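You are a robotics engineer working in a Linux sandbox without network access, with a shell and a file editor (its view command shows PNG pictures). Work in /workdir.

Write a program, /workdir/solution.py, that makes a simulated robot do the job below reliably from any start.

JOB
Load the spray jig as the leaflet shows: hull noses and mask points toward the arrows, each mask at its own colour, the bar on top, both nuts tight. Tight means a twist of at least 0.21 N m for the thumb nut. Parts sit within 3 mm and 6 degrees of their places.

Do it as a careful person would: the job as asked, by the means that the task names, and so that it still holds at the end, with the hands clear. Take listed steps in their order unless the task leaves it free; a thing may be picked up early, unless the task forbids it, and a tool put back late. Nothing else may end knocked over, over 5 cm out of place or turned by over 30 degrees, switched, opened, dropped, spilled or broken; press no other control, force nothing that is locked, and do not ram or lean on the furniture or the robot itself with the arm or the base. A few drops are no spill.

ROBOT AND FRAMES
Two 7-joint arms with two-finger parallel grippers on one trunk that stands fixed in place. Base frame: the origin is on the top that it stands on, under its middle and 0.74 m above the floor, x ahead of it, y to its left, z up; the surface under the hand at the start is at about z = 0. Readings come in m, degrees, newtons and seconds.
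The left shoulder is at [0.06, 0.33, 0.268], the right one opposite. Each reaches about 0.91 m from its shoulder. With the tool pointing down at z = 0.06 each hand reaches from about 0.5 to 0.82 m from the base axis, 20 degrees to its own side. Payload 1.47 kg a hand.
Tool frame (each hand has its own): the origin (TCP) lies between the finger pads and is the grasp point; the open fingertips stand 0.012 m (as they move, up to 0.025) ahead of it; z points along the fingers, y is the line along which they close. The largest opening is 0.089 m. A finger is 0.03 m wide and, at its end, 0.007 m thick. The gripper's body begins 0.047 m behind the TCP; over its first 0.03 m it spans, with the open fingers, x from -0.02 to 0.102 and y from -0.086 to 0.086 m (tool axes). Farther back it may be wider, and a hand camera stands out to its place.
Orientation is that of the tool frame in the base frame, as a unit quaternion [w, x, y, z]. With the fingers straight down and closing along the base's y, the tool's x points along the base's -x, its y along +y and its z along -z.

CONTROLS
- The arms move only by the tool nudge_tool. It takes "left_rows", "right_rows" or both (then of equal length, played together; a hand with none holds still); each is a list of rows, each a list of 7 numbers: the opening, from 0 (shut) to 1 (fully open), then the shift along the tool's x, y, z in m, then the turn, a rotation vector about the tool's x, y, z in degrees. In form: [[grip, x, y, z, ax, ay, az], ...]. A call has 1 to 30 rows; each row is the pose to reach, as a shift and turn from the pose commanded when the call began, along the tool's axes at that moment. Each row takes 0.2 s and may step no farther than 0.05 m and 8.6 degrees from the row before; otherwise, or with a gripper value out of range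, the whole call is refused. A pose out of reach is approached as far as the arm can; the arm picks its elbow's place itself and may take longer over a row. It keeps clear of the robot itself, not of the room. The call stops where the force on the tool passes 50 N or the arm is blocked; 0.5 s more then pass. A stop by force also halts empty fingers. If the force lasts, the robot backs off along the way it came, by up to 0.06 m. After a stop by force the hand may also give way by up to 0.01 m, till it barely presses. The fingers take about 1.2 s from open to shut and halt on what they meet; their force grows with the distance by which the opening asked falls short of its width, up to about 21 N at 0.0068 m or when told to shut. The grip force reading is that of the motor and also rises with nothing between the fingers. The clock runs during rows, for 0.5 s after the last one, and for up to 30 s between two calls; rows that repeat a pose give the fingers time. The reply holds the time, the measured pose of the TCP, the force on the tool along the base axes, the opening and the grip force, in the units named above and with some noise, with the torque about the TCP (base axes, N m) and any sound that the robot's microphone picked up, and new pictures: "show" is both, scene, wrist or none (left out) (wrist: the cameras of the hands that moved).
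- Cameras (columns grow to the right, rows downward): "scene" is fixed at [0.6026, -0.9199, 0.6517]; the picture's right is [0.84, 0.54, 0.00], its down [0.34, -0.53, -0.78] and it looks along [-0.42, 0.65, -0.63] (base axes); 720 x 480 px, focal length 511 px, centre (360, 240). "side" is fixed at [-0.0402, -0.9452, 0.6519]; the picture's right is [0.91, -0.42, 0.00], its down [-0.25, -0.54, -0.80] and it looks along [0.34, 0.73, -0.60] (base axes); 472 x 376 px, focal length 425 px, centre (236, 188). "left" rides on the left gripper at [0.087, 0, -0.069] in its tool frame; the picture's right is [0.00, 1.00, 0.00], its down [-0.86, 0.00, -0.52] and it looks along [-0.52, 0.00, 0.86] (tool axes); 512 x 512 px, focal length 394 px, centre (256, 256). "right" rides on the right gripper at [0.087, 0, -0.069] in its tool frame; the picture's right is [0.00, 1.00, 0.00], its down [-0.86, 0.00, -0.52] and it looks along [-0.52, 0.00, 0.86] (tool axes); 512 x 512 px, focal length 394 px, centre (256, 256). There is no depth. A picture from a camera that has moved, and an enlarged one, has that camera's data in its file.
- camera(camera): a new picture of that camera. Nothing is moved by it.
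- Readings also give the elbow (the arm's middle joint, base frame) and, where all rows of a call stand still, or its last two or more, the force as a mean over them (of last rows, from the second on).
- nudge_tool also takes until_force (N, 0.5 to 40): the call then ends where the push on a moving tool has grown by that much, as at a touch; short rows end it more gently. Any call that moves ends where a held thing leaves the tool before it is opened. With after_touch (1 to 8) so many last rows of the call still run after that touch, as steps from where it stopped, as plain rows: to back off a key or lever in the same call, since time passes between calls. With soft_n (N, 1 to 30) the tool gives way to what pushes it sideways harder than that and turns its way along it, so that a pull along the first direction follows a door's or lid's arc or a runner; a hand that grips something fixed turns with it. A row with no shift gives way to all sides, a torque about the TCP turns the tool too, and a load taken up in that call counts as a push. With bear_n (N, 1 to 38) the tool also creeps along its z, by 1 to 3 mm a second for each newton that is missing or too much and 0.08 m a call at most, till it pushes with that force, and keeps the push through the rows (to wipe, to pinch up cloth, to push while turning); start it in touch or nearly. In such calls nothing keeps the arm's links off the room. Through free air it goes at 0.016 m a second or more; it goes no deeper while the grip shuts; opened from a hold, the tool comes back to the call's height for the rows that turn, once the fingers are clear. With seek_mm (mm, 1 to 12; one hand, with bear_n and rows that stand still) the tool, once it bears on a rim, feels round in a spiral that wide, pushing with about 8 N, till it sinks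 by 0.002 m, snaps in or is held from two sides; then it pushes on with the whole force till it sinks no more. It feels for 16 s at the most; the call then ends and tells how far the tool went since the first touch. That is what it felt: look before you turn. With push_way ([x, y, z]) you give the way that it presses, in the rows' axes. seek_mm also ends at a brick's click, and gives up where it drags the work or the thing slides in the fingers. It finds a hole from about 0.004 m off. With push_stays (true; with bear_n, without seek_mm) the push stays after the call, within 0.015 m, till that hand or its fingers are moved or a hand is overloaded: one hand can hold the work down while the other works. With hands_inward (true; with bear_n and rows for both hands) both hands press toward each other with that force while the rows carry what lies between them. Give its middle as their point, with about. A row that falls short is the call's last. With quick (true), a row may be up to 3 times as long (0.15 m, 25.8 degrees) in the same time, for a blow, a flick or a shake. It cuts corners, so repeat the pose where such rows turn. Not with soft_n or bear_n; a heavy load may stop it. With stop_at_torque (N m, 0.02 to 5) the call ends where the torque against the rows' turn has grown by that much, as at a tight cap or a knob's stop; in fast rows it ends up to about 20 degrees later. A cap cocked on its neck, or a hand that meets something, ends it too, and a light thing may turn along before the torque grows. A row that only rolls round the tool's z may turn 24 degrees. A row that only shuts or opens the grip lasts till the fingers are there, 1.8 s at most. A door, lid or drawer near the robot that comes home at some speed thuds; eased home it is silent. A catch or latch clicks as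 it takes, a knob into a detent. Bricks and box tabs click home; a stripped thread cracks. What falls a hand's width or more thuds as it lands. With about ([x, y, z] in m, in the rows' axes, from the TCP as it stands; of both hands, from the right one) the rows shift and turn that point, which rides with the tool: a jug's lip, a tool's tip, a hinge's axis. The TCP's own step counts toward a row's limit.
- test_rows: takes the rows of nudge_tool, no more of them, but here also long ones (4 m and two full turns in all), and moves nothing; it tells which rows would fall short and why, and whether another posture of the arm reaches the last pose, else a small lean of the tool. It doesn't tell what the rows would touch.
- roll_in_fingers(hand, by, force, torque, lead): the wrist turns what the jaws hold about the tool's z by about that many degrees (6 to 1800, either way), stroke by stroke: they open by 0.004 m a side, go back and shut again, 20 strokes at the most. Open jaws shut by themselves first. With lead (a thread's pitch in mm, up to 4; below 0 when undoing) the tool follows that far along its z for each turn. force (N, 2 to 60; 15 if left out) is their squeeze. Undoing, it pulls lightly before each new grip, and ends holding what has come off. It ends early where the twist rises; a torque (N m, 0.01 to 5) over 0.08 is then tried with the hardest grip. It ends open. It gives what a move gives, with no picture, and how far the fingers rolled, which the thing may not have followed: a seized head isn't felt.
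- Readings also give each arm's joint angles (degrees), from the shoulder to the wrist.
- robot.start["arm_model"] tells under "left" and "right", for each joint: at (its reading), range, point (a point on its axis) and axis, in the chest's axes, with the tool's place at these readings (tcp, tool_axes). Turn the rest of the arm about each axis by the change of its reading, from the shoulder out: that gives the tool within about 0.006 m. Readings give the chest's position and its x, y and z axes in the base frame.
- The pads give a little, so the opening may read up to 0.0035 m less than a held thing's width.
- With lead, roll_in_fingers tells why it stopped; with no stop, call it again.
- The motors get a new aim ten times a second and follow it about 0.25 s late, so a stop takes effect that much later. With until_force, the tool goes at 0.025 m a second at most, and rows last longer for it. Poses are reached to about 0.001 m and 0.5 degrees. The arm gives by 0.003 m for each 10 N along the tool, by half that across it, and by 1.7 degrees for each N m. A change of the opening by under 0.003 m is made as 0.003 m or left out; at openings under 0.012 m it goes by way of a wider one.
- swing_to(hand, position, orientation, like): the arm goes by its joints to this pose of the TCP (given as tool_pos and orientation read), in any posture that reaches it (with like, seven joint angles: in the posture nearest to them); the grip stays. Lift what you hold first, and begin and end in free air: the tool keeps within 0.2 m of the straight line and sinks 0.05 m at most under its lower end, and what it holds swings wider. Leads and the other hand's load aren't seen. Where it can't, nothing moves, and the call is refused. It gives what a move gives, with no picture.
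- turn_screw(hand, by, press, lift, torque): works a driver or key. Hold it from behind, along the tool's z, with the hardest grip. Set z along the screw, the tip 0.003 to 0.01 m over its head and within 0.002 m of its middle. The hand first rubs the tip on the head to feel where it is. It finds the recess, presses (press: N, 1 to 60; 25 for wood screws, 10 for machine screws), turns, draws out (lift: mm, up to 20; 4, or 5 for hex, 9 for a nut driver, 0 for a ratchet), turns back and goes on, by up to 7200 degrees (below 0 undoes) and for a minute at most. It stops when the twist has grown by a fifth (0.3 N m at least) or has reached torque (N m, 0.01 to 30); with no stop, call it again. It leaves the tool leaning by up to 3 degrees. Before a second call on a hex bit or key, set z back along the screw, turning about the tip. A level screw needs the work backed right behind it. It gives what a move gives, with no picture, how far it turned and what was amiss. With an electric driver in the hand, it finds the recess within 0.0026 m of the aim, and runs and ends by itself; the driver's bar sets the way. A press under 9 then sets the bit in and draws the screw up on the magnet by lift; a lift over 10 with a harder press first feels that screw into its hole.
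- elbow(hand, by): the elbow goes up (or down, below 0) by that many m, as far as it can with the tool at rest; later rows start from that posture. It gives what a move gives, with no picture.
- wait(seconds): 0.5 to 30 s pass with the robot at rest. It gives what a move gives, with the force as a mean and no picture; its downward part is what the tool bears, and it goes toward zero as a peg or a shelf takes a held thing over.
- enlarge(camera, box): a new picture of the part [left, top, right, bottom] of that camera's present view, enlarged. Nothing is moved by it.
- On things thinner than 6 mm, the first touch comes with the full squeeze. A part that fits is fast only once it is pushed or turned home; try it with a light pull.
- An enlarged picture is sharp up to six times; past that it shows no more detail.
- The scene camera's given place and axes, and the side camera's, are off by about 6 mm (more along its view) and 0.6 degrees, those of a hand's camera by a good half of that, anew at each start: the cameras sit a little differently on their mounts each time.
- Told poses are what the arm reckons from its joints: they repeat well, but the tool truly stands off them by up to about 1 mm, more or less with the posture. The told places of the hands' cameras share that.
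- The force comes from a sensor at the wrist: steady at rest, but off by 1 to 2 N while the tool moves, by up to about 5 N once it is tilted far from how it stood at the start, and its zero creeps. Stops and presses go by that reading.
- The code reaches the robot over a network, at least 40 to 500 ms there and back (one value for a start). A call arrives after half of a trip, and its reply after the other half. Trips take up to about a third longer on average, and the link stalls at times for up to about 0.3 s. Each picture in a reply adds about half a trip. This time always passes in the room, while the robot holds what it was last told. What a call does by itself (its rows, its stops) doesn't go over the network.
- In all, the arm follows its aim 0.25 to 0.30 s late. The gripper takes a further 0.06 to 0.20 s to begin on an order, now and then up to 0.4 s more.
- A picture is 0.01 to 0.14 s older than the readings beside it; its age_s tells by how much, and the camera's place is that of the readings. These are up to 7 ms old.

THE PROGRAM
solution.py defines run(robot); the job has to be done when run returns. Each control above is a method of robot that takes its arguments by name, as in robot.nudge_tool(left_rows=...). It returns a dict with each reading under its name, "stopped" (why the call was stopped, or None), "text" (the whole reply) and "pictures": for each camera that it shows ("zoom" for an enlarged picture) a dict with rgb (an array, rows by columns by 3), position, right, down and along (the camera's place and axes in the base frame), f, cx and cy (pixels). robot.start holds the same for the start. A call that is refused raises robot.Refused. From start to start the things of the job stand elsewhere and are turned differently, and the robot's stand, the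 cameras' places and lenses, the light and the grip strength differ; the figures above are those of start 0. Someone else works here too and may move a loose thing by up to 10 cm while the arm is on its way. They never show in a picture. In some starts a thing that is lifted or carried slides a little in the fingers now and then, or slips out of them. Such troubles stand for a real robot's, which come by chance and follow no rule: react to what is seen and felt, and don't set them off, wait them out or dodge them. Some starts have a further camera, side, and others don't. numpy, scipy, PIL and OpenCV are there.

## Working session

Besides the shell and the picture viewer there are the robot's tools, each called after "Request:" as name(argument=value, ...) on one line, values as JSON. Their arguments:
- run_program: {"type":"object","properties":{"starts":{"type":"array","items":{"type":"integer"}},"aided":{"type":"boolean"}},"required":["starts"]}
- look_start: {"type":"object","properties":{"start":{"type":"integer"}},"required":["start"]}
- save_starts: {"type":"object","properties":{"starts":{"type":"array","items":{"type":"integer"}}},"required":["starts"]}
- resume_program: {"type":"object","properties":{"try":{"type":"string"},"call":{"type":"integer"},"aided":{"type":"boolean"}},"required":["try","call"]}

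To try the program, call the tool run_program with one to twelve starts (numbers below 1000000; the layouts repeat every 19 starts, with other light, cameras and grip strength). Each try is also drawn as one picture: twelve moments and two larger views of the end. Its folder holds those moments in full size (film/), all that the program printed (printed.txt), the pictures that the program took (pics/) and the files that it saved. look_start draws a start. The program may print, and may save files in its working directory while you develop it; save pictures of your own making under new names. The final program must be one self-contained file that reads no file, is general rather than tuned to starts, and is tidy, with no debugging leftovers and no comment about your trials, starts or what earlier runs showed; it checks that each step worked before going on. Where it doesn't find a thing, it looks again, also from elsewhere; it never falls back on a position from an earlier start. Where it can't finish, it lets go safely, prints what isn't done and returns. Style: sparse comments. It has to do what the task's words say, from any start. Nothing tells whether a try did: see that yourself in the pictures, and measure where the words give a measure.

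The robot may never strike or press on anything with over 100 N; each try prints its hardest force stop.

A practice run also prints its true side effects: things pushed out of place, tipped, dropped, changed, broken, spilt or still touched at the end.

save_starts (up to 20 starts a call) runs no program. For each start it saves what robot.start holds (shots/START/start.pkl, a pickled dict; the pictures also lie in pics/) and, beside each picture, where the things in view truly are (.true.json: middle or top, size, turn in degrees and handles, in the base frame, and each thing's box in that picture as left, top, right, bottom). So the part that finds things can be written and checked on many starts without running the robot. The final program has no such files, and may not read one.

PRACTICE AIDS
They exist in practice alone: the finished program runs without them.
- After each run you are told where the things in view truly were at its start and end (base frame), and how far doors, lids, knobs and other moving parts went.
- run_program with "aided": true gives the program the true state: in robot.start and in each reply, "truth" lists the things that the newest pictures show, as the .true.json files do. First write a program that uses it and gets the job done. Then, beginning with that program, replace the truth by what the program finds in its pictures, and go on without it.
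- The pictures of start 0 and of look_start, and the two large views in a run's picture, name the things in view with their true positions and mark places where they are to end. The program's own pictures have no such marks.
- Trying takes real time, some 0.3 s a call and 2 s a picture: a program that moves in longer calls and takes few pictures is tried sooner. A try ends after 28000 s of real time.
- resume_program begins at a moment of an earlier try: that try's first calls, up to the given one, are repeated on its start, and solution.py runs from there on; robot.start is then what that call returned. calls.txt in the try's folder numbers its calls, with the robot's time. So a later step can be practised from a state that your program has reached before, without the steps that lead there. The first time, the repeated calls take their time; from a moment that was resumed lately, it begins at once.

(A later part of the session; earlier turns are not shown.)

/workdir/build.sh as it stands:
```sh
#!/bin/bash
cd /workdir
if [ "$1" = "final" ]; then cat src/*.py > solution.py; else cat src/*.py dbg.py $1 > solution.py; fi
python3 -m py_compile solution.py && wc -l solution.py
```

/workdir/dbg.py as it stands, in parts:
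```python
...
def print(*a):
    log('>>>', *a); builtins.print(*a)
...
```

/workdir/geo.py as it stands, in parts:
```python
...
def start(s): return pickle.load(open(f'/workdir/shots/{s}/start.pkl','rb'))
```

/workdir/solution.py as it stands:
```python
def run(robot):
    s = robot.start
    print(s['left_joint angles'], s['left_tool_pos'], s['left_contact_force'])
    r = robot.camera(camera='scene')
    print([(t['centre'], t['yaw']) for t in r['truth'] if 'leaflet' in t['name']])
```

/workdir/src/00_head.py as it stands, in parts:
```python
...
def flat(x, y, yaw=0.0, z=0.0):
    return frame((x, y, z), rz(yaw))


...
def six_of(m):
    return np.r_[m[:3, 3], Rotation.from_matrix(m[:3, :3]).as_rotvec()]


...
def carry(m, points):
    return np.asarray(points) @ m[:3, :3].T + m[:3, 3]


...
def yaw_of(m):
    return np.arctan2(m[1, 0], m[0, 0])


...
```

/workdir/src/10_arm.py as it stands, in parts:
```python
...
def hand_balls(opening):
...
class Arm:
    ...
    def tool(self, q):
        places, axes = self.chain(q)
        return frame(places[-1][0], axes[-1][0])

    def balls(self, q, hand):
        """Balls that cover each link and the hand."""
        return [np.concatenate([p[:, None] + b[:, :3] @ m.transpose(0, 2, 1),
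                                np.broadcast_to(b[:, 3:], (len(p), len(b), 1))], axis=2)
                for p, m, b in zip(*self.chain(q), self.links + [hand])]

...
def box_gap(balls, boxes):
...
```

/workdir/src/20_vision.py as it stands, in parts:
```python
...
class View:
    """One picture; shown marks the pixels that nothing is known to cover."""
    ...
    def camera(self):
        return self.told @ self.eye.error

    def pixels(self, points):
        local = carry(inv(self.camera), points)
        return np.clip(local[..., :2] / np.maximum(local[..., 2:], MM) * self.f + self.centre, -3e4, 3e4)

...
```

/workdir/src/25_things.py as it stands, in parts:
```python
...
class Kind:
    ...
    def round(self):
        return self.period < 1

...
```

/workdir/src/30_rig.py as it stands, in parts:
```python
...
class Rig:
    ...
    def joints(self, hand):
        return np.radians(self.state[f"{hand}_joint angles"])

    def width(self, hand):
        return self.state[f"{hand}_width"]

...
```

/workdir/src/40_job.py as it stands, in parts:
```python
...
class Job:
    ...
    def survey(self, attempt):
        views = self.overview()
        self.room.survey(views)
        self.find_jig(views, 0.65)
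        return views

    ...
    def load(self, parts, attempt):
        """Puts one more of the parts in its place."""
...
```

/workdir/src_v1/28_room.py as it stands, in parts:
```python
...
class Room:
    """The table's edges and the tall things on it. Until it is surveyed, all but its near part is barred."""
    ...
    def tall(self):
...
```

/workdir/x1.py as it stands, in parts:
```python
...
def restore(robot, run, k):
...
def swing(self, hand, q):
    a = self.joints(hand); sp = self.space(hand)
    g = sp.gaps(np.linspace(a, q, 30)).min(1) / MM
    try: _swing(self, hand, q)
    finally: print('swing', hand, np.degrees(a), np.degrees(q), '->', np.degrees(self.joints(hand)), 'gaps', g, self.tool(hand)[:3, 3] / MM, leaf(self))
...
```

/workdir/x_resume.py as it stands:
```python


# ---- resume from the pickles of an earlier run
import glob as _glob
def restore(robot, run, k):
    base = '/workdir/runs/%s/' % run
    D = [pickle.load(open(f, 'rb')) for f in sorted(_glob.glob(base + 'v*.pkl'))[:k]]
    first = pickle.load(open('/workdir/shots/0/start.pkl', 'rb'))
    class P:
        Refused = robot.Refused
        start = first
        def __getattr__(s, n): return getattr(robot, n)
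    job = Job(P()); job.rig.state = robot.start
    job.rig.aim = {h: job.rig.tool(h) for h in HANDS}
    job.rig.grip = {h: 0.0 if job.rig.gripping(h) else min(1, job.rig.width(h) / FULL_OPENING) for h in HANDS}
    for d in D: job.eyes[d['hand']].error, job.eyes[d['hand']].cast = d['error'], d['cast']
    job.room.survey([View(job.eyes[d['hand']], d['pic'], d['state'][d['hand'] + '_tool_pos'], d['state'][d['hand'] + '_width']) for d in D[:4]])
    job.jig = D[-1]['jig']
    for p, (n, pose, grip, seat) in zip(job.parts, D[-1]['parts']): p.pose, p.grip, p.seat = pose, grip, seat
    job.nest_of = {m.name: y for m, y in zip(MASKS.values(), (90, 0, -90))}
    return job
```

Request:
resume_program(try="024_start60", call=72, aided=true)

```text
start 60: the program ran to its end; ended at 136 s after 1 calls; force stops 0; side effects: none; picture: runs/034_start60/film.png
truly, at the start (base frame, m): spray jig middle [0.262, 0.13, 0.041], turned -90.0 degrees; plain sand casting middle [0.261, 0.406, 0.011], turned -144.0 degrees; green spray mask middle [0.406, -0.322, 0.015], turned 51.0 degrees; brown spray mask middle [0.196, -0.11, 0.015], turned -82.0 degrees; plain sand casting middle [0.396, 0.508, 0.011], turned -14.0 degrees; white spray mask middle [0.308, -0.2, 0.015], turned 91.0 degrees; clamp bar middle [0.391, 0.13, 0.006], turned -90.0 degrees; thumb nut middle [0.385, 0.417, 0.008], turned 173.0 degrees; thumb nut middle [0.413, -0.083, 0.008], turned -18.0 degrees; spray jig leaflet middle [0.524, 0.189, 0.133], turned -88.0 degrees; green paint jar middle [0.606, -0.19, 0.036], turned -102.0 degrees; brown paint jar middle [0.618, -0.265, 0.036], turned -88.0 degrees; white paint jar middle [0.606, -0.34, 0.036], turned -74.0 degrees
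truly, at the end (base frame, m): spray jig middle [0.262, 0.13, 0.041], turned -90.0 degrees; plain sand casting middle [0.261, 0.406, 0.011], turned -144.0 degrees; green spray mask middle [0.406, -0.322, 0.015], turned 51.0 degrees; plain sand casting middle [0.272, 0.131, 0.025], turned -90.0 degrees; brown spray mask middle [0.196, -0.11, 0.015], turned -82.0 degrees; plain sand casting middle [0.396, 0.508, 0.011], turned -14.0 degrees; white spray mask middle [0.308, -0.2, 0.015], turned 91.0 degrees; clamp bar middle [0.391, 0.13, 0.006], turned -90.0 degrees; thumb nut middle [0.385, 0.417, 0.008], turned 173.0 degrees; thumb nut middle [0.413, -0.083, 0.008], turned -18.0 degrees; spray jig leaflet middle [0.524, 0.189, 0.133], turned -88.0 degrees; green paint jar middle [0.606, -0.19, 0.036], turned -102.0 degrees; brown paint jar middle [0.618, -0.265, 0.036], turned -88.0 degrees; white paint jar middle [0.606, -0.34, 0.036], turned -74.0 degrees
[109.2, 10.7, -94.5, 127.5, -79.4, -28.5, -24.5] [0.5288, 0.0095, 0.3044] [0.9, 0.3, 0.5]
[([0.524, 0.189, 0.133], -88.0)]
```

Request:
resume_program(try="024_start60", call=73, aided=true)

```text
start 60: the program ran to its end; ended at 138 s after 1 calls; force stops 0; side effects: none; picture: runs/035_start60/film.png
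truly, at the start (base frame, m): spray jig middle [0.262, 0.13, 0.041], turned -90.0 degrees; plain sand casting middle [0.261, 0.406, 0.011], turned -144.0 degrees; green spray mask middle [0.406, -0.322, 0.015], turned 51.0 degrees; brown spray mask middle [0.196, -0.11, 0.015], turned -82.0 degrees; plain sand casting middle [0.396, 0.508, 0.011], turned -14.0 degrees; white spray mask middle [0.308, -0.2, 0.015], turned 91.0 degrees; clamp bar middle [0.391, 0.13, 0.006], turned -90.0 degrees; thumb nut middle [0.385, 0.417, 0.008], turned 173.0 degrees; thumb nut middle [0.413, -0.083, 0.008], turned -18.0 degrees; spray jig leaflet middle [0.524, 0.189, 0.133], turned -88.0 degrees; green paint jar middle [0.606, -0.19, 0.036], turned -102.0 degrees; brown paint jar middle [0.618, -0.265, 0.036], turned -88.0 degrees; white paint jar middle [0.606, -0.34, 0.036], turned -74.0 degrees
truly, at the end (base frame, m): spray jig middle [0.262, 0.13, 0.041], turned -90.0 degrees; plain sand casting middle [0.261, 0.406, 0.011], turned -144.0 degrees; green spray mask middle [0.406, -0.322, 0.015], turned 51.0 degrees; plain sand casting middle [0.272, 0.131, 0.025], turned -90.0 degrees; brown spray mask middle [0.196, -0.11, 0.015], turned -82.0 degrees; plain sand casting middle [0.396, 0.508, 0.011], turned -14.0 degrees; white spray mask middle [0.308, -0.2, 0.015], turned 91.0 degrees; clamp bar middle [0.391, 0.13, 0.006], turned -90.0 degrees; thumb nut middle [0.385, 0.417, 0.008], turned 173.0 degrees; thumb nut middle [0.413, -0.083, 0.008], turned -18.0 degrees; spray jig leaflet middle [0.533, 0.191, 0.133], turned -87.0 degrees; green paint jar middle [0.606, -0.19, 0.036], turned -102.0 degrees
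[48.1, -10.5, -41.6, 147.6, -71.9, -10.4, -10.4] [0.5106, 0.1534, 0.2174] [0.5, -0.2, 0.1]
[([0.533, 0.191, 0.133], -87.0)]
```

Request:
resume_program(try="024_start60", call=74, aided=true)

```text
start 60: the program ran to its end; ended at 140 s after 1 calls; force stops 0; side effects: none; picture: runs/036_start60/film.png
truly, at the start (base frame, m): spray jig middle [0.262, 0.13, 0.041], turned -90.0 degrees; plain sand casting middle [0.261, 0.406, 0.011], turned -144.0 degrees; green spray mask middle [0.406, -0.322, 0.015], turned 51.0 degrees; brown spray mask middle [0.196, -0.11, 0.015], turned -82.0 degrees; plain sand casting middle [0.396, 0.508, 0.011], turned -14.0 degrees; white spray mask middle [0.308, -0.2, 0.015], turned 91.0 degrees; clamp bar middle [0.391, 0.13, 0.006], turned -90.0 degrees; thumb nut middle [0.385, 0.417, 0.008], turned 173.0 degrees; thumb nut middle [0.413, -0.083, 0.008], turned -18.0 degrees; spray jig leaflet middle [0.524, 0.189, 0.133], turned -88.0 degrees; green paint jar middle [0.606, -0.19, 0.036], turned -102.0 degrees; brown paint jar middle [0.618, -0.265, 0.036], turned -88.0 degrees; white paint jar middle [0.606, -0.34, 0.036], turned -74.0 degrees
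truly, at the end (base frame, m): spray jig middle [0.262, 0.13, 0.041], turned -90.0 degrees; plain sand casting middle [0.261, 0.406, 0.011], turned -144.0 degrees; green spray mask middle [0.406, -0.322, 0.015], turned 51.0 degrees; plain sand casting middle [0.272, 0.131, 0.025], turned -90.0 degrees; brown spray mask middle [0.196, -0.11, 0.015], turned -82.0 degrees; plain sand casting middle [0.396, 0.508, 0.011], turned -14.0 degrees; white spray mask middle [0.308, -0.2, 0.015], turned 91.0 degrees; clamp bar middle [0.391, 0.13, 0.006], turned -90.0 degrees; thumb nut middle [0.385, 0.417, 0.008], turned 173.0 degrees; thumb nut middle [0.413, -0.083, 0.008], turned -18.0 degrees; spray jig leaflet middle [0.535, 0.192, 0.133], turned -87.0 degrees
[22.3, -32.7, -34.4, 150.4, -57.5, 28.8, -33.8] [0.4886, 0.4309, 0.2596] [0.4, -0.1, 0.1]
[([0.535, 0.192, 0.133], -87.0)]
```

Request:
resume_program(try="024_start60", call=75, aided=true)

```text
start 60: the program ran to its end; ended at 143 s after 1 calls; force stops 0; side effects: none; picture: runs/037_start60/film.png
truly, at the start (base frame, m): spray jig middle [0.262, 0.13, 0.041], turned -90.0 degrees; plain sand casting middle [0.261, 0.406, 0.011], turned -144.0 degrees; green spray mask middle [0.406, -0.322, 0.015], turned 51.0 degrees; brown spray mask middle [0.196, -0.11, 0.015], turned -82.0 degrees; plain sand casting middle [0.396, 0.508, 0.011], turned -14.0 degrees; white spray mask middle [0.308, -0.2, 0.015], turned 91.0 degrees; clamp bar middle [0.391, 0.13, 0.006], turned -90.0 degrees; thumb nut middle [0.385, 0.417, 0.008], turned 173.0 degrees; thumb nut middle [0.413, -0.083, 0.008], turned -18.0 degrees; spray jig leaflet middle [0.524, 0.189, 0.133], turned -88.0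 degrees; green paint jar middle [0.606, -0.19, 0.036], turned -102.0 degrees; brown paint jar middle [0.618, -0.265, 0.036], turned -88.0 degrees; white paint jar middle [0.606, -0.34, 0.036], turned -74.0 degrees
truly, at the end (base frame, m): spray jig middle [0.262, 0.13, 0.041], turned -90.0 degrees; plain sand casting middle [0.261, 0.406, 0.011], turned -144.0 degrees; green spray mask middle [0.406, -0.322, 0.015], turned 51.0 degrees; plain sand casting middle [0.272, 0.131, 0.025], turned -90.0 degrees; brown spray mask middle [0.196, -0.11, 0.015], turned -82.0 degrees; plain sand casting middle [0.396, 0.508, 0.011], turned -14.0 degrees; white spray mask middle [0.308, -0.2, 0.015], turned 91.0 degrees; clamp bar middle [0.391, 0.13, 0.006], turned -90.0 degrees; thumb nut middle [0.385, 0.417, 0.008], turned 173.0 degrees; thumb nut middle [0.413, -0.083, 0.008], turned -18.0 degrees; spray jig leaflet middle [0.535, 0.192, 0.133], turned -87.0 degrees
[-0.9, -37.8, -3.2, 164.1, -18.2, 65.5, -44.7] [0.2693, 0.3986, 0.1394] [0.3, 0.0, 0.3]
[([0.535, 0.192, 0.133], -87.0)]
```

```bash
cd /workdir && ./build.sh final && cat > t36.py <<'E'
from solution import *
import pickle,glob
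np.set_printoptions(precision=1,suppress=True,linewidth=200)
first=pickle.load(open('shots/0/start.pkl','rb'))
D=[pickle.load(open(f,'rb')) for f in sorted(glob.glob('runs/024_start60/v*.pkl'))[:20]]
eyes={h:Eye() for h in HANDS}
for d in D: eyes[d['hand']].error,eyes[d['hand']].cast=d['error'],d['cast']
room=Room(); room.survey([View(eyes[d['hand']],d['pic'],d['state'][d['hand']+'_tool_pos'],d['state'][d['hand']+'_width']) for d in D[:4]])
print(room.leaflet[:3,3]/MM,yaw_of(room.leaflet)/DEG,[t for t in D[0]['state']['truth'] if 'leaf' in t['name']])
arm=Arm(first,'left')
Q=np.radians([[117.2,44.4,-99.6,136.1,-129.9,-63.3,-13.4],[109.2, 10.7, -94.5, 127.5, -79.4, -28.5, -24.5],[48.1, -10.5, -41.6, 147.6, -71.9, -10.4, -10.4],[22.3, -32.7, -34.4, 150.4, -57.5, 28.8, -33.8],[-0.9, -37.8, -3.2, 164.1, -18.2, 65.5, -44.7]])
for a,b in zip(Q,Q[1:]):
    q=np.linspace(a,b,13); B=arm.balls(q,hand_balls(.062))
    print('hand',box_gap(B[-1],room.tall())/MM); print('links',box_gap(np.concatenate(B[:-1],1),room.tall())/MM)
    print(arm.tool(b)[:3,:].round(3)*1000)
E
python3 t36.py
```

```text
1727 solution.py
[419.4 193.1   0. ] -0.07540188409506196 []
hand [159.2 145.  131.9 120.1 109.6 100.1  91.5  83.7  76.5  69.8  63.4  57.2  51.1]
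links [216.8 216.1 208.8 202.  195.8 190.  184.6 179.5 174.7 170.1 165.6 161.1 156.6]
[[-704. -313.  638.  529.]
 [-702.  446. -556.   10.]
 [-110. -839. -533.  304.]]
hand [51.1 39.6 30.8 24.4 20.  14.5 10.8  8.8  8.2  8.8 10.5 12.9 16. ]
links [156.6 145.  135.8 128.7 123.7 120.6 119.1 119.  120.3 122.6 125.8 129.7 134.1]
[[-131. -755.  643.  511.]
 [-933. -125. -337.  154.]
 [ 335. -644. -688.  218.]]
hand [16.  12.9 11.2 10.9 11.9 14.3 17.4 21.5 26.8 33.3 41.1 50.5 66. ]
links [134.1 133.1 132.9 133.5 134.9 137.2 140.4 144.4 149.2 154.9 161.4 168.6 176.6]
[[ 420. -705.  571.  488.]
 [-907. -334.  255.  432.]
 [  11. -625. -780.  260.]]
hand [ 66.   69.6  73.7  78.3  83.5  89.4  96.1 103.6 112.1 121.5 132.  141.5 148.7]
links [176.6 177.9 179.5 181.2 183.2 185.4 187.9 190.7 193.8 197.3 201.1 205.2 209.6]
[[ 602. -775. -193.  270.]
 [-737. -632.  241.  399.]
 [-309.   -3. -951.  140.]]
```

View /workdir/runs/035_start60/film.png

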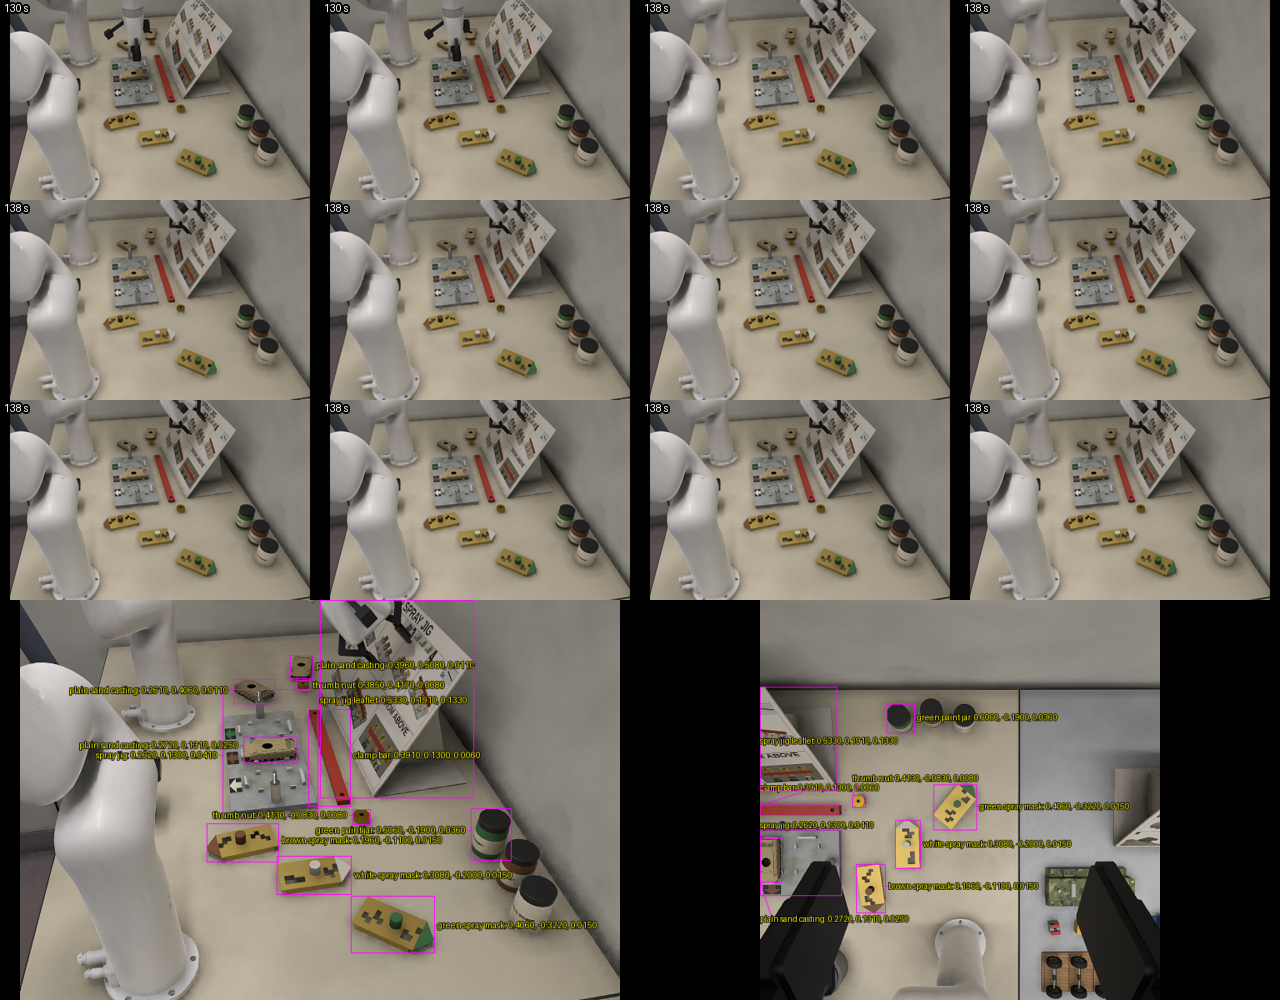

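```bash
cd /workdir && cat > t37.py <<'E'
from solution import *
import pickle,glob,sys
np.set_printoptions(precision=1,suppress=True,linewidth=200)
for run in sorted(glob.glob('runs/02[248]_start*')):
    D=[pickle.load(open(f,'rb')) for f in sorted(glob.glob(run+'/v*.pkl'))[:18]]
    eyes={h:Eye() for h in HANDS}
    for d in D: eyes[d['hand']].error,eyes[d['hand']].cast=d['error'],d['cast']
    room=Room(); room.survey([View(eyes[d['hand']],d['pic'],d['state'][d['hand']+'_tool_pos'],d['state'][d['hand']+'_width']) for d in D[:4]])
    t=[t for d in D for t in d['state']['truth'] if 'leaf' in t['name']]
    if not t: print(run); continue
    t=t[0]; T=flat(*t['centre'][:2],(t['yaw']+90)*DEG)
    e=six_of(inv(T)@room.leaflet)
    print(run[5:],t['size'],t['yaw'],'foot in true frame',e[:2]/MM,'yaw err %.1f'%(e[5]/DEG))
E
OMP_NUM_THREADS=1 python3 t37.py
```

```text
022_start59 [0.42, 0.193, 0.265] -93.0 foot in true frame [-96.    3.3] yaw err 0.3
022_start65 [0.42, 0.193, 0.265] -90.0 foot in true frame [-93.9  -2.5] yaw err 0.4
022_start66 [0.42, 0.193, 0.265] -89.0 foot in true frame [-92.7  -2.1] yaw err 0.0
024_start57 [0.42, 0.193, 0.265] -86.0 foot in true frame [-95.4  -0.9] yaw err 0.0
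024_start58 [0.42, 0.193, 0.265] -90.0 foot in true frame [-96.5  -1.1] yaw err 0.0
024_start60 [0.42, 0.193, 0.265] -88.0 foot in true frame [-104.4    7.8] yaw err -2.1
024_start61 [0.42, 0.193, 0.265] -88.0 foot in true frame [-96.7   2.9] yaw err -0.6
024_start68 [0.42, 0.193, 0.265] -90.0 foot in true frame [-94.7   0.9] yaw err 0.2
024_start69 [0.42, 0.193, 0.265] -83.0 foot in true frame [-95.4   1.2] yaw err 0.2
024_start70 [0.42, 0.193, 0.265] -99.0 foot in true frame [-96.4  -0.4] yaw err -0.1
024_start71 [0.42, 0.193, 0.265] -90.0 foot in true frame [-96.7   2.8] yaw err 0.1
024_start72 [0.42, 0.193, 0.265] -86.0 foot in true frame [-96.1   3.1] yaw err 0.4
024_start73 [0.42, 0.193, 0.265] -90.0 foot in true frame [-95.    2.3] yaw err 0.1
024_start74 [0.42, 0.193, 0.265] -86.0 foot in true frame [-97.9   4.7] yaw err -0.3
024_start75 [0.42, 0.193, 0.265] -90.0 foot in true frame [-95.2   1.9] yaw err -0.1
028_start78 [0.42, 0.193, 0.265] -93.0 foot in true frame [-96.3   3.2] yaw err -0.1
028_start81 [0.42, 0.193, 0.265] -95.0 foot in true frame [-96.1   1.3] yaw err -0.2
028_start82 [0.42, 0.193, 0.265] -89.0 foot in true frame [-95.5   0.9] yaw err 0.1
028_start83 [0.42, 0.193, 0.265] -95.0 foot in true frame [-95.6   1.6] yaw err 0.3
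028_start85 [0.42, 0.193, 0.265] -89.0 foot in true frame [-94.7  -6.4] yaw err 0.6
028_start86 [0.42, 0.193, 0.265] -90.0 foot in true frame [-95.6  -2.4] yaw err -0.1
028_start90 [0.42, 0.193, 0.265] -90.0 foot in true frame [-94.9   2.9] yaw err 0.3
028_start93 [0.42, 0.193, 0.265] -86.0 foot in true frame [-96.5   2.2] yaw err 0.0
```

```bash
cd /workdir && cat x_resume.py > x1.py && cat >> x1.py <<'E'
def leaf(rig):
    r = rig.robot.camera(camera='scene')
    return [(t['centre'], t['yaw']) for t in r['truth'] if 'leaflet' in t['name']]
def run(robot):
    job = restore(robot, '024_start60', 20); rig = job.rig
    a, b = np.radians([[109.2, 10.7, -94.5, 127.5, -79.4, -28.5, -24.5], [48.1, -10.5, -41.6, 147.6, -71.9, -10.4, -10.4]])
    print(rig.width('left'))
    for n in (8, 4, 2, 1):
        for s, e in ((a, b), (b, a)):
            t = rig.state['t']; worst = 0
            for q in np.linspace(s, e, n + 1)[1:]:
                rig.swing('left', q); worst = max(worst, np.abs(q - rig.joints('left')).max() / DEG)
            print(n, 'time %.1f' % ((rig.state['t'] - t) / n), 'off %.1f' % worst, leaf(rig))
E
./build.sh x1.py
```

```text
1846 solution.py
```

Request:
resume_program(try="024_start60", call=72, aided=true)

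```text
start 60: the program ran to its end; ended at 172 s after 38 calls; force stops 0; side effects: none; picture: runs/038_start60/film.png
truly, at the start (base frame, m): spray jig middle [0.262, 0.13, 0.041], turned -90.0 degrees; plain sand casting middle [0.261, 0.406, 0.011], turned -144.0 degrees; green spray mask middle [0.406, -0.322, 0.015], turned 51.0 degrees; brown spray mask middle [0.196, -0.11, 0.015], turned -82.0 degrees; plain sand casting middle [0.396, 0.508, 0.011], turned -14.0 degrees; white spray mask middle [0.308, -0.2, 0.015], turned 91.0 degrees; clamp bar middle [0.391, 0.13, 0.006], turned -90.0 degrees; thumb nut middle [0.385, 0.417, 0.008], turned 173.0 degrees; thumb nut middle [0.413, -0.083, 0.008], turned -18.0 degrees; spray jig leaflet middle [0.524, 0.189, 0.133], turned -88.0 degrees; green paint jar middle [0.606, -0.19, 0.036], turned -102.0 degrees; brown paint jar middle [0.618, -0.265, 0.036], turned -88.0 degrees; white paint jar middle [0.606, -0.34, 0.036], turned -74.0 degrees
truly, at the end (base frame, m): spray jig middle [0.262, 0.13, 0.041], turned -90.0 degrees; plain sand casting middle [0.261, 0.406, 0.011], turned -144.0 degrees; green spray mask middle [0.406, -0.322, 0.015], turned 51.0 degrees; plain sand casting middle [0.272, 0.131, 0.025], turned -90.0 degrees; brown spray mask middle [0.196, -0.11, 0.015], turned -82.0 degrees; plain sand casting middle [0.396, 0.508, 0.011], turned -14.0 degrees; white spray mask middle [0.308, -0.2, 0.015], turned 91.0 degrees; clamp bar middle [0.391, 0.13, 0.006], turned -90.0 degrees; thumb nut middle [0.385, 0.417, 0.008], turned 173.0 degrees; thumb nut middle [0.413, -0.083, 0.008], turned -18.0 degrees; spray jig leaflet middle [0.533, 0.192, 0.133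], turned -86.0 degrees; green paint jar middle [0.606, -0.19, 0.036], turned -102.0 degrees; brown paint jar middle [0.618, -0.265, 0.036], turned -88.0 degrees; white paint jar middle [0.606, -0.34, 0.036], turned -74.0 degrees
0.062
8 time 1.0 off 7.4 [([0.532, 0.191, 0.133], -87.0)]
8 time 1.0 off 21.2 [([0.532, 0.191, 0.133], -87.0)]
4 time 1.1 off 2.8 [([0.532, 0.191, 0.133], -87.0)]
4 time 1.2 off 15.8 [([0.532, 0.191, 0.133], -87.0)]
2 time 1.4 off 1.9 [([0.532, 0.191, 0.133], -87.0)]
2 time 1.6 off 14.3 [([0.532, 0.191, 0.133], -87.0)]
1 time 2.0 off 0.9 [([0.533, 0.192, 0.133], -86.0)]
1 time 2.1 off 0.8 [([0.533, 0.192, 0.133], -86.0)]
```

```bash
cd /workdir && cat x_resume.py > x1.py && cat >> x1.py <<'E'
def leaf(rig):
    r = rig.robot.camera(camera='scene')
    return [(t['centre'], t['yaw']) for t in r['truth'] if 'leaflet' in t['name']]
def run(robot):
    job = restore(robot, '024_start60', 20); rig = job.rig
    a, b = np.radians([[109.2, 10.7, -94.5, 127.5, -79.4, -28.5, -24.5], [48.1, -10.5, -41.6, 147.6, -71.9, -10.4, -10.4]])
    L0 = leaf(rig); n = 0
    for q in np.linspace(a, b, 25)[1:]:
        rig.swing('left', q); L = leaf(rig)
        B = rig.arms['left'].balls(rig.joints('left'), hand_balls(.062))[-1]
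        g = [box_gap(B[:, i:i + 1], job.room.tall())[0] for i in range(B.shape[1])]
        print(rig.tool('left')[:3, 3] / MM, np.degrees(rig.joints('left')), L, 'gap %.0f' % (min(g) / MM), hand_balls(.062)[np.argmin(g)] / MM, rig.state['left_contact_force'])
        if L != L0 and n < 2:
            n += 1
            for k, r in enumerate((robot.enlarge(camera='scene', box=[330, 0, 600, 180]), robot.camera(camera='right'), robot.camera(camera='left'))):
                for c, p in r['pictures'].items(): cv2.imwrite('hit%d_%d.png' % (n, k), p['rgb'][..., ::-1])
            print(rig.tool('left')[:3] * 1000)
E
./build.sh x1.py
```

```text
1850 solution.py
```

Request:
resume_program(try="024_start60", call=72, aided=true)

```text
start 60: the program ran to its end; ended at 161 s after 55 calls; force stops 0; side effects: none; picture: runs/039_start60/film.png
truly, at the start (base frame, m): spray jig middle [0.262, 0.13, 0.041], turned -90.0 degrees; plain sand casting middle [0.261, 0.406, 0.011], turned -144.0 degrees; green spray mask middle [0.406, -0.322, 0.015], turned 51.0 degrees; brown spray mask middle [0.196, -0.11, 0.015], turned -82.0 degrees; plain sand casting middle [0.396, 0.508, 0.011], turned -14.0 degrees; white spray mask middle [0.308, -0.2, 0.015], turned 91.0 degrees; clamp bar middle [0.391, 0.13, 0.006], turned -90.0 degrees; thumb nut middle [0.385, 0.417, 0.008], turned 173.0 degrees; thumb nut middle [0.413, -0.083, 0.008], turned -18.0 degrees; spray jig leaflet middle [0.524, 0.189, 0.133], turned -88.0 degrees; green paint jar middle [0.606, -0.19, 0.036], turned -102.0 degrees; brown paint jar middle [0.618, -0.265, 0.036], turned -88.0 degrees; white paint jar middle [0.606, -0.34, 0.036], turned -74.0 degrees
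truly, at the end (base frame, m): spray jig middle [0.262, 0.13, 0.041], turned -90.0 degrees; plain sand casting middle [0.261, 0.406, 0.011], turned -144.0 degrees; green spray mask middle [0.406, -0.322, 0.015], turned 51.0 degrees; plain sand casting middle [0.272, 0.131, 0.025], turned -90.0 degrees; brown spray mask middle [0.196, -0.11, 0.015], turned -82.0 degrees; plain sand casting middle [0.396, 0.508, 0.011], turned -14.0 degrees; white spray mask middle [0.308, -0.2, 0.015], turned 91.0 degrees; clamp bar middle [0.391, 0.13, 0.006], turned -90.0 degrees; thumb nut middle [0.385, 0.417, 0.008], turned 173.0 degrees; thumb nut middle [0.413, -0.083, 0.008], turned -18.0 degrees; spray jig leaflet middle [0.532, 0.191, 0.133], turned -86.0 degrees; green paint jar middle [0.606, -0.19, 0.036], turned -102.0 degrees
 84.6   3.7 -73.5 134.3 -78.2 -22.8 -17.3] [([0.524, 0.189, 0.133], -88.0)] gap 17 [ -9.  -34.   13.4   7. ] [0.2, -0.3, 0.2]
[534.7  78.7 239.9] [ 85.6   1.5 -74.2 136.3 -75.2 -20.7 -20.1] [([0.526, 0.19, 0.133], -88.0)] gap 15 [ -9.  -34.   13.4   7. ] [0.0, -0.4, 0.6]
[[-486.9 -605.9  629.1  534.7]
 [-861.5  214.4 -460.3   78.7]
 [ 144.  -766.1 -626.4  239.9]]
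[534.2  84.7 235.8] [ 85.3   0.8 -74.3 137.4 -74.  -20.2 -20.3] [([0.528, 0.19, 0.133], -87.0)] gap 12 [ -9.  -34.   13.4   7. ] [0.1, 0.2, 0.3]
[[-459.4 -627.8  628.4  534.2]
 [-872.5  186.3 -451.7   84.7]
 [ 166.5 -755.7 -633.3  235.8]]
[533.2  91.  232.6] [ 84.3   1.  -74.3 136.7 -78.3 -20.3 -14.7] [([0.529, 0.19, 0.133], -87.0)] gap 10 [ -9.  -34.   13.4   7. ] [0.4, -0.1, 0.2]
[531.9  95.8 229.6] [ 84.3  -0.9 -74.1 138.8 -73.8 -18.9 -18.8] [([0.53, 0.19, 0.133], -87.0)] gap 9 [ -9.  -34.   13.4   7. ] [0.1, -0.3, 0.3]
[529.8 101.4 226.9] [ 77.5  -2.3 -67.2 139.8 -73.5 -17.2 -18.1] [([0.531, 0.19, 0.133], -87.0)] gap 9 [ -9.  -34.   13.4   7. ] [0.0, 0.4, 0.6]
[529.4 107.  225.7] [ 69.2  -2.3 -59.8 140.  -74.5 -17.5 -16.1] [([0.531, 0.191, 0.133], -86.0)] gap 8 [ -9.  -34.   13.4   7. ] [0.3, -0.2, 0.0]
[527.6 112.1 223.6] [ 69.5  -3.4 -60.3 140.8 -74.2 -16.3 -15.1] [([0.532, 0.191, 0.133], -86.0)] gap 7 [ -9.  -34.   13.4   7. ] [0.4, -0.2, 0.2]
[525.4 117.6 222.4] [ 64.5  -4.  -55.9 141.3 -75.7 -16.2 -13. ] [([0.532, 0.191, 0.133], -86.0)] gap 9 [ -9.  -34.   13.4   7. ] [0.4, 0.1, 0.1]
[523.2 123.  220.9] [ 63.7  -5.2 -55.3 142.4 -74.9 -14.9 -13. ] [([0.532, 0.191, 0.133], -86.0)] gap 9 [ -9.  -34.   13.4   7. ] [0.4, 0.0, 0.2]
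[521.1 127.7 219.9] [ 63.3  -6.3 -55.1 143.3 -74.2 -14.  -13. ] [([0.532, 0.191, 0.133], -86.0)] gap 10 [ -9.  -34.   13.4   7. ] [0.4, 0.0, 0.1]
[519.8 132.8 219.5] [ 59.8  -7.3 -51.8 144.4 -72.3 -13.  -13.8] [([0.532, 0.191, 0.133], -86.0)] gap 10 [ -9.  -34.   13.4   7. ] [0.5, -0.5, -0.2]
[517.3 138.2 218.3] [ 59.2  -8.4 -51.5 145.3 -71.7 -12.1 -13.6] [([0.532, 0.191, 0.133], -86.0)] gap 11 [ -9.  -34.   13.4   7. ] [0.3, 0.1, 0.3]
[515.1 143.6 218.9] [ 56.2  -9.6 -48.8 146.2 -71.6 -11.  -12.8] [([0.532, 0.191, 0.133], -86.0)] gap 13 [ -9.  -34.   13.4   7. ] [0.5, 0.2, 0.1]
[513.  148.9 217.7] [ 49.   -9.4 -42.2 147.  -71.1 -11.6 -12.1] [([0.532, 0.191, 0.133], -86.0)] gap 14 [ -9.  -34.   13.4   7. ] [0.5, -0.2, 0.1]
[510.1 153.4 217.7] [ 47.8 -10.5 -41.4 147.9 -70.9 -10.8 -11.6] [([0.532, 0.191, 0.133], -86.0)] gap 16 [ -9.  -34.   13.4   7. ] [0.4, 0.0, 0.1]
```

```bash
cd /workdir && cat runs/039_start60/printed.txt; ls runs/039_start60/*.png
```

```text
[531.5  17.3 295.2] [106.8   9.7 -92.3 128.2 -79.4 -27.4 -23.8] [([0.524, 0.189, 0.133], -88.0)] gap 45 [-9.  34.  13.4  7. ] [0.4, 0.0, 0.1]
[532.7  24.6 286.6] [104.2   8.8 -90.1 129.  -79.3 -26.7 -22.7] [([0.524, 0.189, 0.133], -88.0)] gap 40 [-9.  34.  13.4  7. ] [0.5, 0.0, 0.1]
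[534.9  32.9 279.3] [102.6   6.2 -88.2 130.8 -77.  -24.5 -25.2] [([0.524, 0.189, 0.133], -88.0)] gap 34 [-9.  34.  13.4  7. ] [0.6, 0.4, 0.4]
[535.8  39.8 271.5] [ 96.6   4.7 -82.4 131.  -78.3 -23.2 -23.6] [([0.524, 0.189, 0.133], -88.0)] gap 30 [-9.  34.  13.4  7. ] [0.4, -0.1, 0.1]
[536.5  45.8 265.3] [ 93.4   3.7 -79.4 132.  -77.6 -22.1 -23.2] [([0.524, 0.189, 0.133], -88.0)] gap 27 [-9.  34.  13.4  7. ] [0.2, 0.2, 0.4]
[536.8  53.2 258.9] [ 91.1   3.4 -77.6 133.6 -74.7 -22.3 -25. ] [([0.524, 0.189, 0.133], -88.0)] gap 24 [-9.  34.  13.4  7. ] [0.3, 0.1, 0.1]
[536.3  59.4 253.3] [ 90.    3.5 -77.3 134.1 -75.2 -22.5 -23. ] [([0.524, 0.189, 0.133], -88.0)] gap 22 [-9.  34.  13.4  7. ] [0.4, -0.1, 0.1]
[536.   66.8 248.4] [ 86.6   2.5 -74.3 134.7 -76.  -21.4 -21.5] [([0.524, 0.189, 0.133], -88.0)] gap 20 [-9.  34.  13.4  7. ] [0.3, 0.1, -0.4]
[536.3  72.2 243.9] [ 84.6   3.7 -73.5 134.3 -78.2 -22.8 -17.3] [([0.524, 0.189, 0.133], -88.0)] gap 17 [ -9.  -34.   13.4   7. ] [0.2, -0.3, 0.2]
[534.7  78.7 239.9] [ 85.6   1.5 -74.2 136.3 -75.2 -20.7 -20.1] [([0.526, 0.19, 0.133], -88.0)] gap 15 [ -9.  -34.   13.4   7. ] [0.0, -0.4, 0.6]
[[-486.9 -605.9  629.1  534.7]
 [-861.5  214.4 -460.3   78.7]
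 [ 144.  -766.1 -626.4  239.9]]
[534.2  84.7 235.8] [ 85.3   0.8 -74.3 137.4 -74.  -20.2 -20.3] [([0.528, 0.19, 0.133], -87.0)] gap 12 [ -9.  -34.   13.4   7. ] [0.1, 0.2, 0.3]
[[-459.4 -627.8  628.4  534.2]
 [-872.5  186.3 -451.7   84.7]
 [ 166.5 -755.7 -633.3  235.8]]
[533.2  91.  232.6] [ 84.3   1.  -74.3 136.7 -78.3 -20.3 -14.7] [([0.529, 0.19, 0.133], -87.0)] gap 10 [ -9.  -34.   13.4   7. ] [0.4, -0.1, 0.2]
[531.9  95.8 229.6] [ 84.3  -0.9 -74.1 138.8 -73.8 -18.9 -18.8] [([0.53, 0.19, 0.133], -87.0)] gap 9 [ -9.  -34.   13.4   7. ] [0.1, -0.3, 0.3]
[529.8 101.4 226.9] [ 77.5  -2.3 -67.2 139.8 -73.5 -17.2 -18.1] [([0.531, 0.19, 0.133], -87.0)] gap 9 [ -9.  -34.   13.4   7. ] [0.0, 0.4, 0.6]
[529.4 107.  225.7] [ 69.2  -2.3 -59.8 140.  -74.5 -17.5 -16.1] [([0.531, 0.191, 0.133], -86.0)] gap 8 [ -9.  -34.   13.4   7. ] [0.3, -0.2, 0.0]
[527.6 112.1 223.6] [ 69.5  -3.4 -60.3 140.8 -74.2 -16.3 -15.1] [([0.532, 0.191, 0.133], -86.0)] gap 7 [ -9.  -34.   13.4   7. ] [0.4, -0.2, 0.2]
[525.4 117.6 222.4] [ 64.5  -4.  -55.9 141.3 -75.7 -16.2 -13. ] [([0.532, 0.191, 0.133], -86.0)] gap 9 [ -9.  -34.   13.4   7. ] [0.4, 0.1, 0.1]
[523.2 123.  220.9] [ 63.7  -5.2 -55.3 142.4 -74.9 -14.9 -13. ] [([0.532, 0.191, 0.133], -86.0)] gap 9 [ -9.  -34.   13.4   7. ] [0.4, 0.0, 0.2]
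[521.1 127.7 219.9] [ 63.3  -6.3 -55.1 143.3 -74.2 -14.  -13. ] [([0.532, 0.191, 0.133], -86.0)] gap 10 [ -9.  -34.   13.4   7. ] [0.4, 0.0, 0.1]
[519.8 132.8 219.5] [ 59.8  -7.3 -51.8 144.4 -72.3 -13.  -13.8] [([0.532, 0.191, 0.133], -86.0)] gap 10 [ -9.  -34.   13.4   7. ] [0.5, -0.5, -0.2]
[517.3 138.2 218.3] [ 59.2  -8.4 -51.5 145.3 -71.7 -12.1 -13.6] [([0.532, 0.191, 0.133], -86.0)] gap 11 [ -9.  -34.   13.4   7. ] [0.3, 0.1, 0.3]
[515.1 143.6 218.9] [ 56.2  -9.6 -48.8 146.2 -71.6 -11.  -12.8] [([0.532, 0.191, 0.133], -86.0)] gap 13 [ -9.  -34.   13.4   7. ] [0.5, 0.2, 0.1]
[513.  148.9 217.7] [ 49.   -9.4 -42.2 147.  -71.1 -11.6 -12.1] [([0.532, 0.191, 0.133], -86.0)] gap 14 [ -9.  -34.   13.4   7. ] [0.5, -0.2, 0.1]
[510.1 153.4 217.7] [ 47.8 -10.5 -41.4 147.9 -70.9 -10.8 -11.6] [([0.532, 0.191, 0.133], -86.0)] gap 16 [ -9.  -34.   13.4   7. ] [0.4, 0.0, 0.1]
runs/039_start60/film.png
runs/039_start60/hit1_0.png
runs/039_start60/hit1_1.png
runs/039_start60/hit1_2.png
runs/039_start60/hit2_0.png
runs/039_start60/hit2_1.png
runs/039_start60/hit2_2.png
```

```bash
cd /workdir && python3 - <<'E'
import cv2,numpy as np
a=[cv2.imread('runs/039_start60/hit2_%d.png'%k) for k in range(3)]
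a=[cv2.resize(x,(int(x.shape[1]*512/x.shape[0]),512)) for x in a]
cv2.imwrite('v/a.png',np.hstack(a))
E
```

```text
(no output)
```

View /workdir/v/a.png

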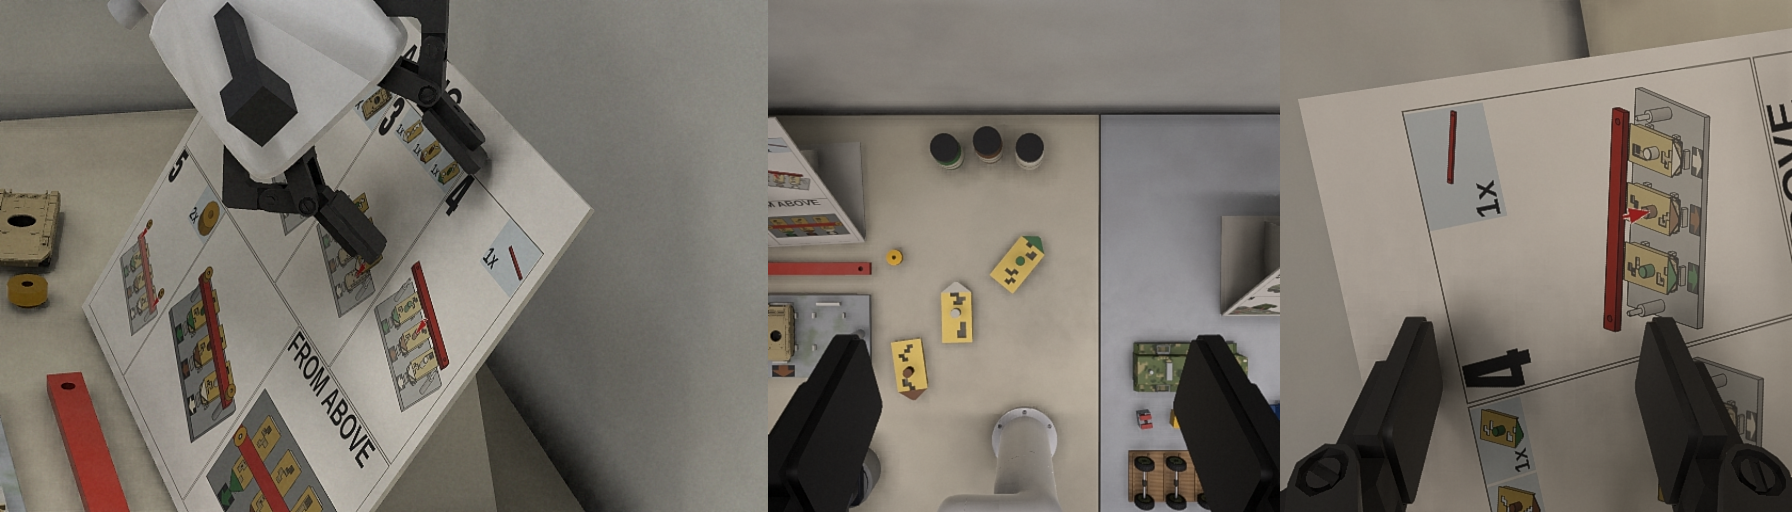

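```bash
cd /workdir && ./build.sh final && cat > t38.py <<'E'
from solution import *
import pickle,glob,sys
np.set_printoptions(precision=1,suppress=True,linewidth=200)
ims=[]
for run in ('runs/024_start60','runs/028_start85','runs/028_start81'):
    D=[pickle.load(open(f,'rb')) for f in sorted(glob.glob(run+'/v*.pkl'))[:18]]
    eyes={h:Eye() for h in HANDS}
    for d in D: eyes[d['hand']].error,eyes[d['hand']].cast=d['error'],d['cast']
    t=[t for d in D for t in d['state']['truth'] if 'leaf' in t['name']][0]; T=flat(*t['centre'][:2],(t['yaw']+90)*DEG)@flat(-.0965,0)
    row=[]
    for d in (D[1],D[3]):
        v=View(eyes[d['hand']],d['pic'],d['state'][d['hand']+'_tool_pos'],d['state'][d['hand']+'_width'])
        im=cv2.resize(d['pic']['rgb'],None,fx=2,fy=2)
        for top,c in ((190,(255,0,0)),(153,(0,255,0))):
            p=v.pixels(carry(T,np.array([(0,210,3),(0,-210,3),(top,-210,265),(top,210,265)])*MM))*2
            cv2.polylines(im,[p.astype(np.int32)],True,c,1,cv2.LINE_AA)
        p=v.pixels(carry(T,np.array([(0,210,0),(0,-210,0),(193,-210,0),(193,210,0)])*MM))*2
        cv2.polylines(im,[p.astype(np.int32)],True,(0,0,255),1,cv2.LINE_AA)
        row.append(im[:560])
    ims.append(np.hstack(row))
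cv2.imwrite('v/a.png',np.vstack(ims)[...,::-1])
E
python3 t38.py
```

```text
1727 solution.py
```

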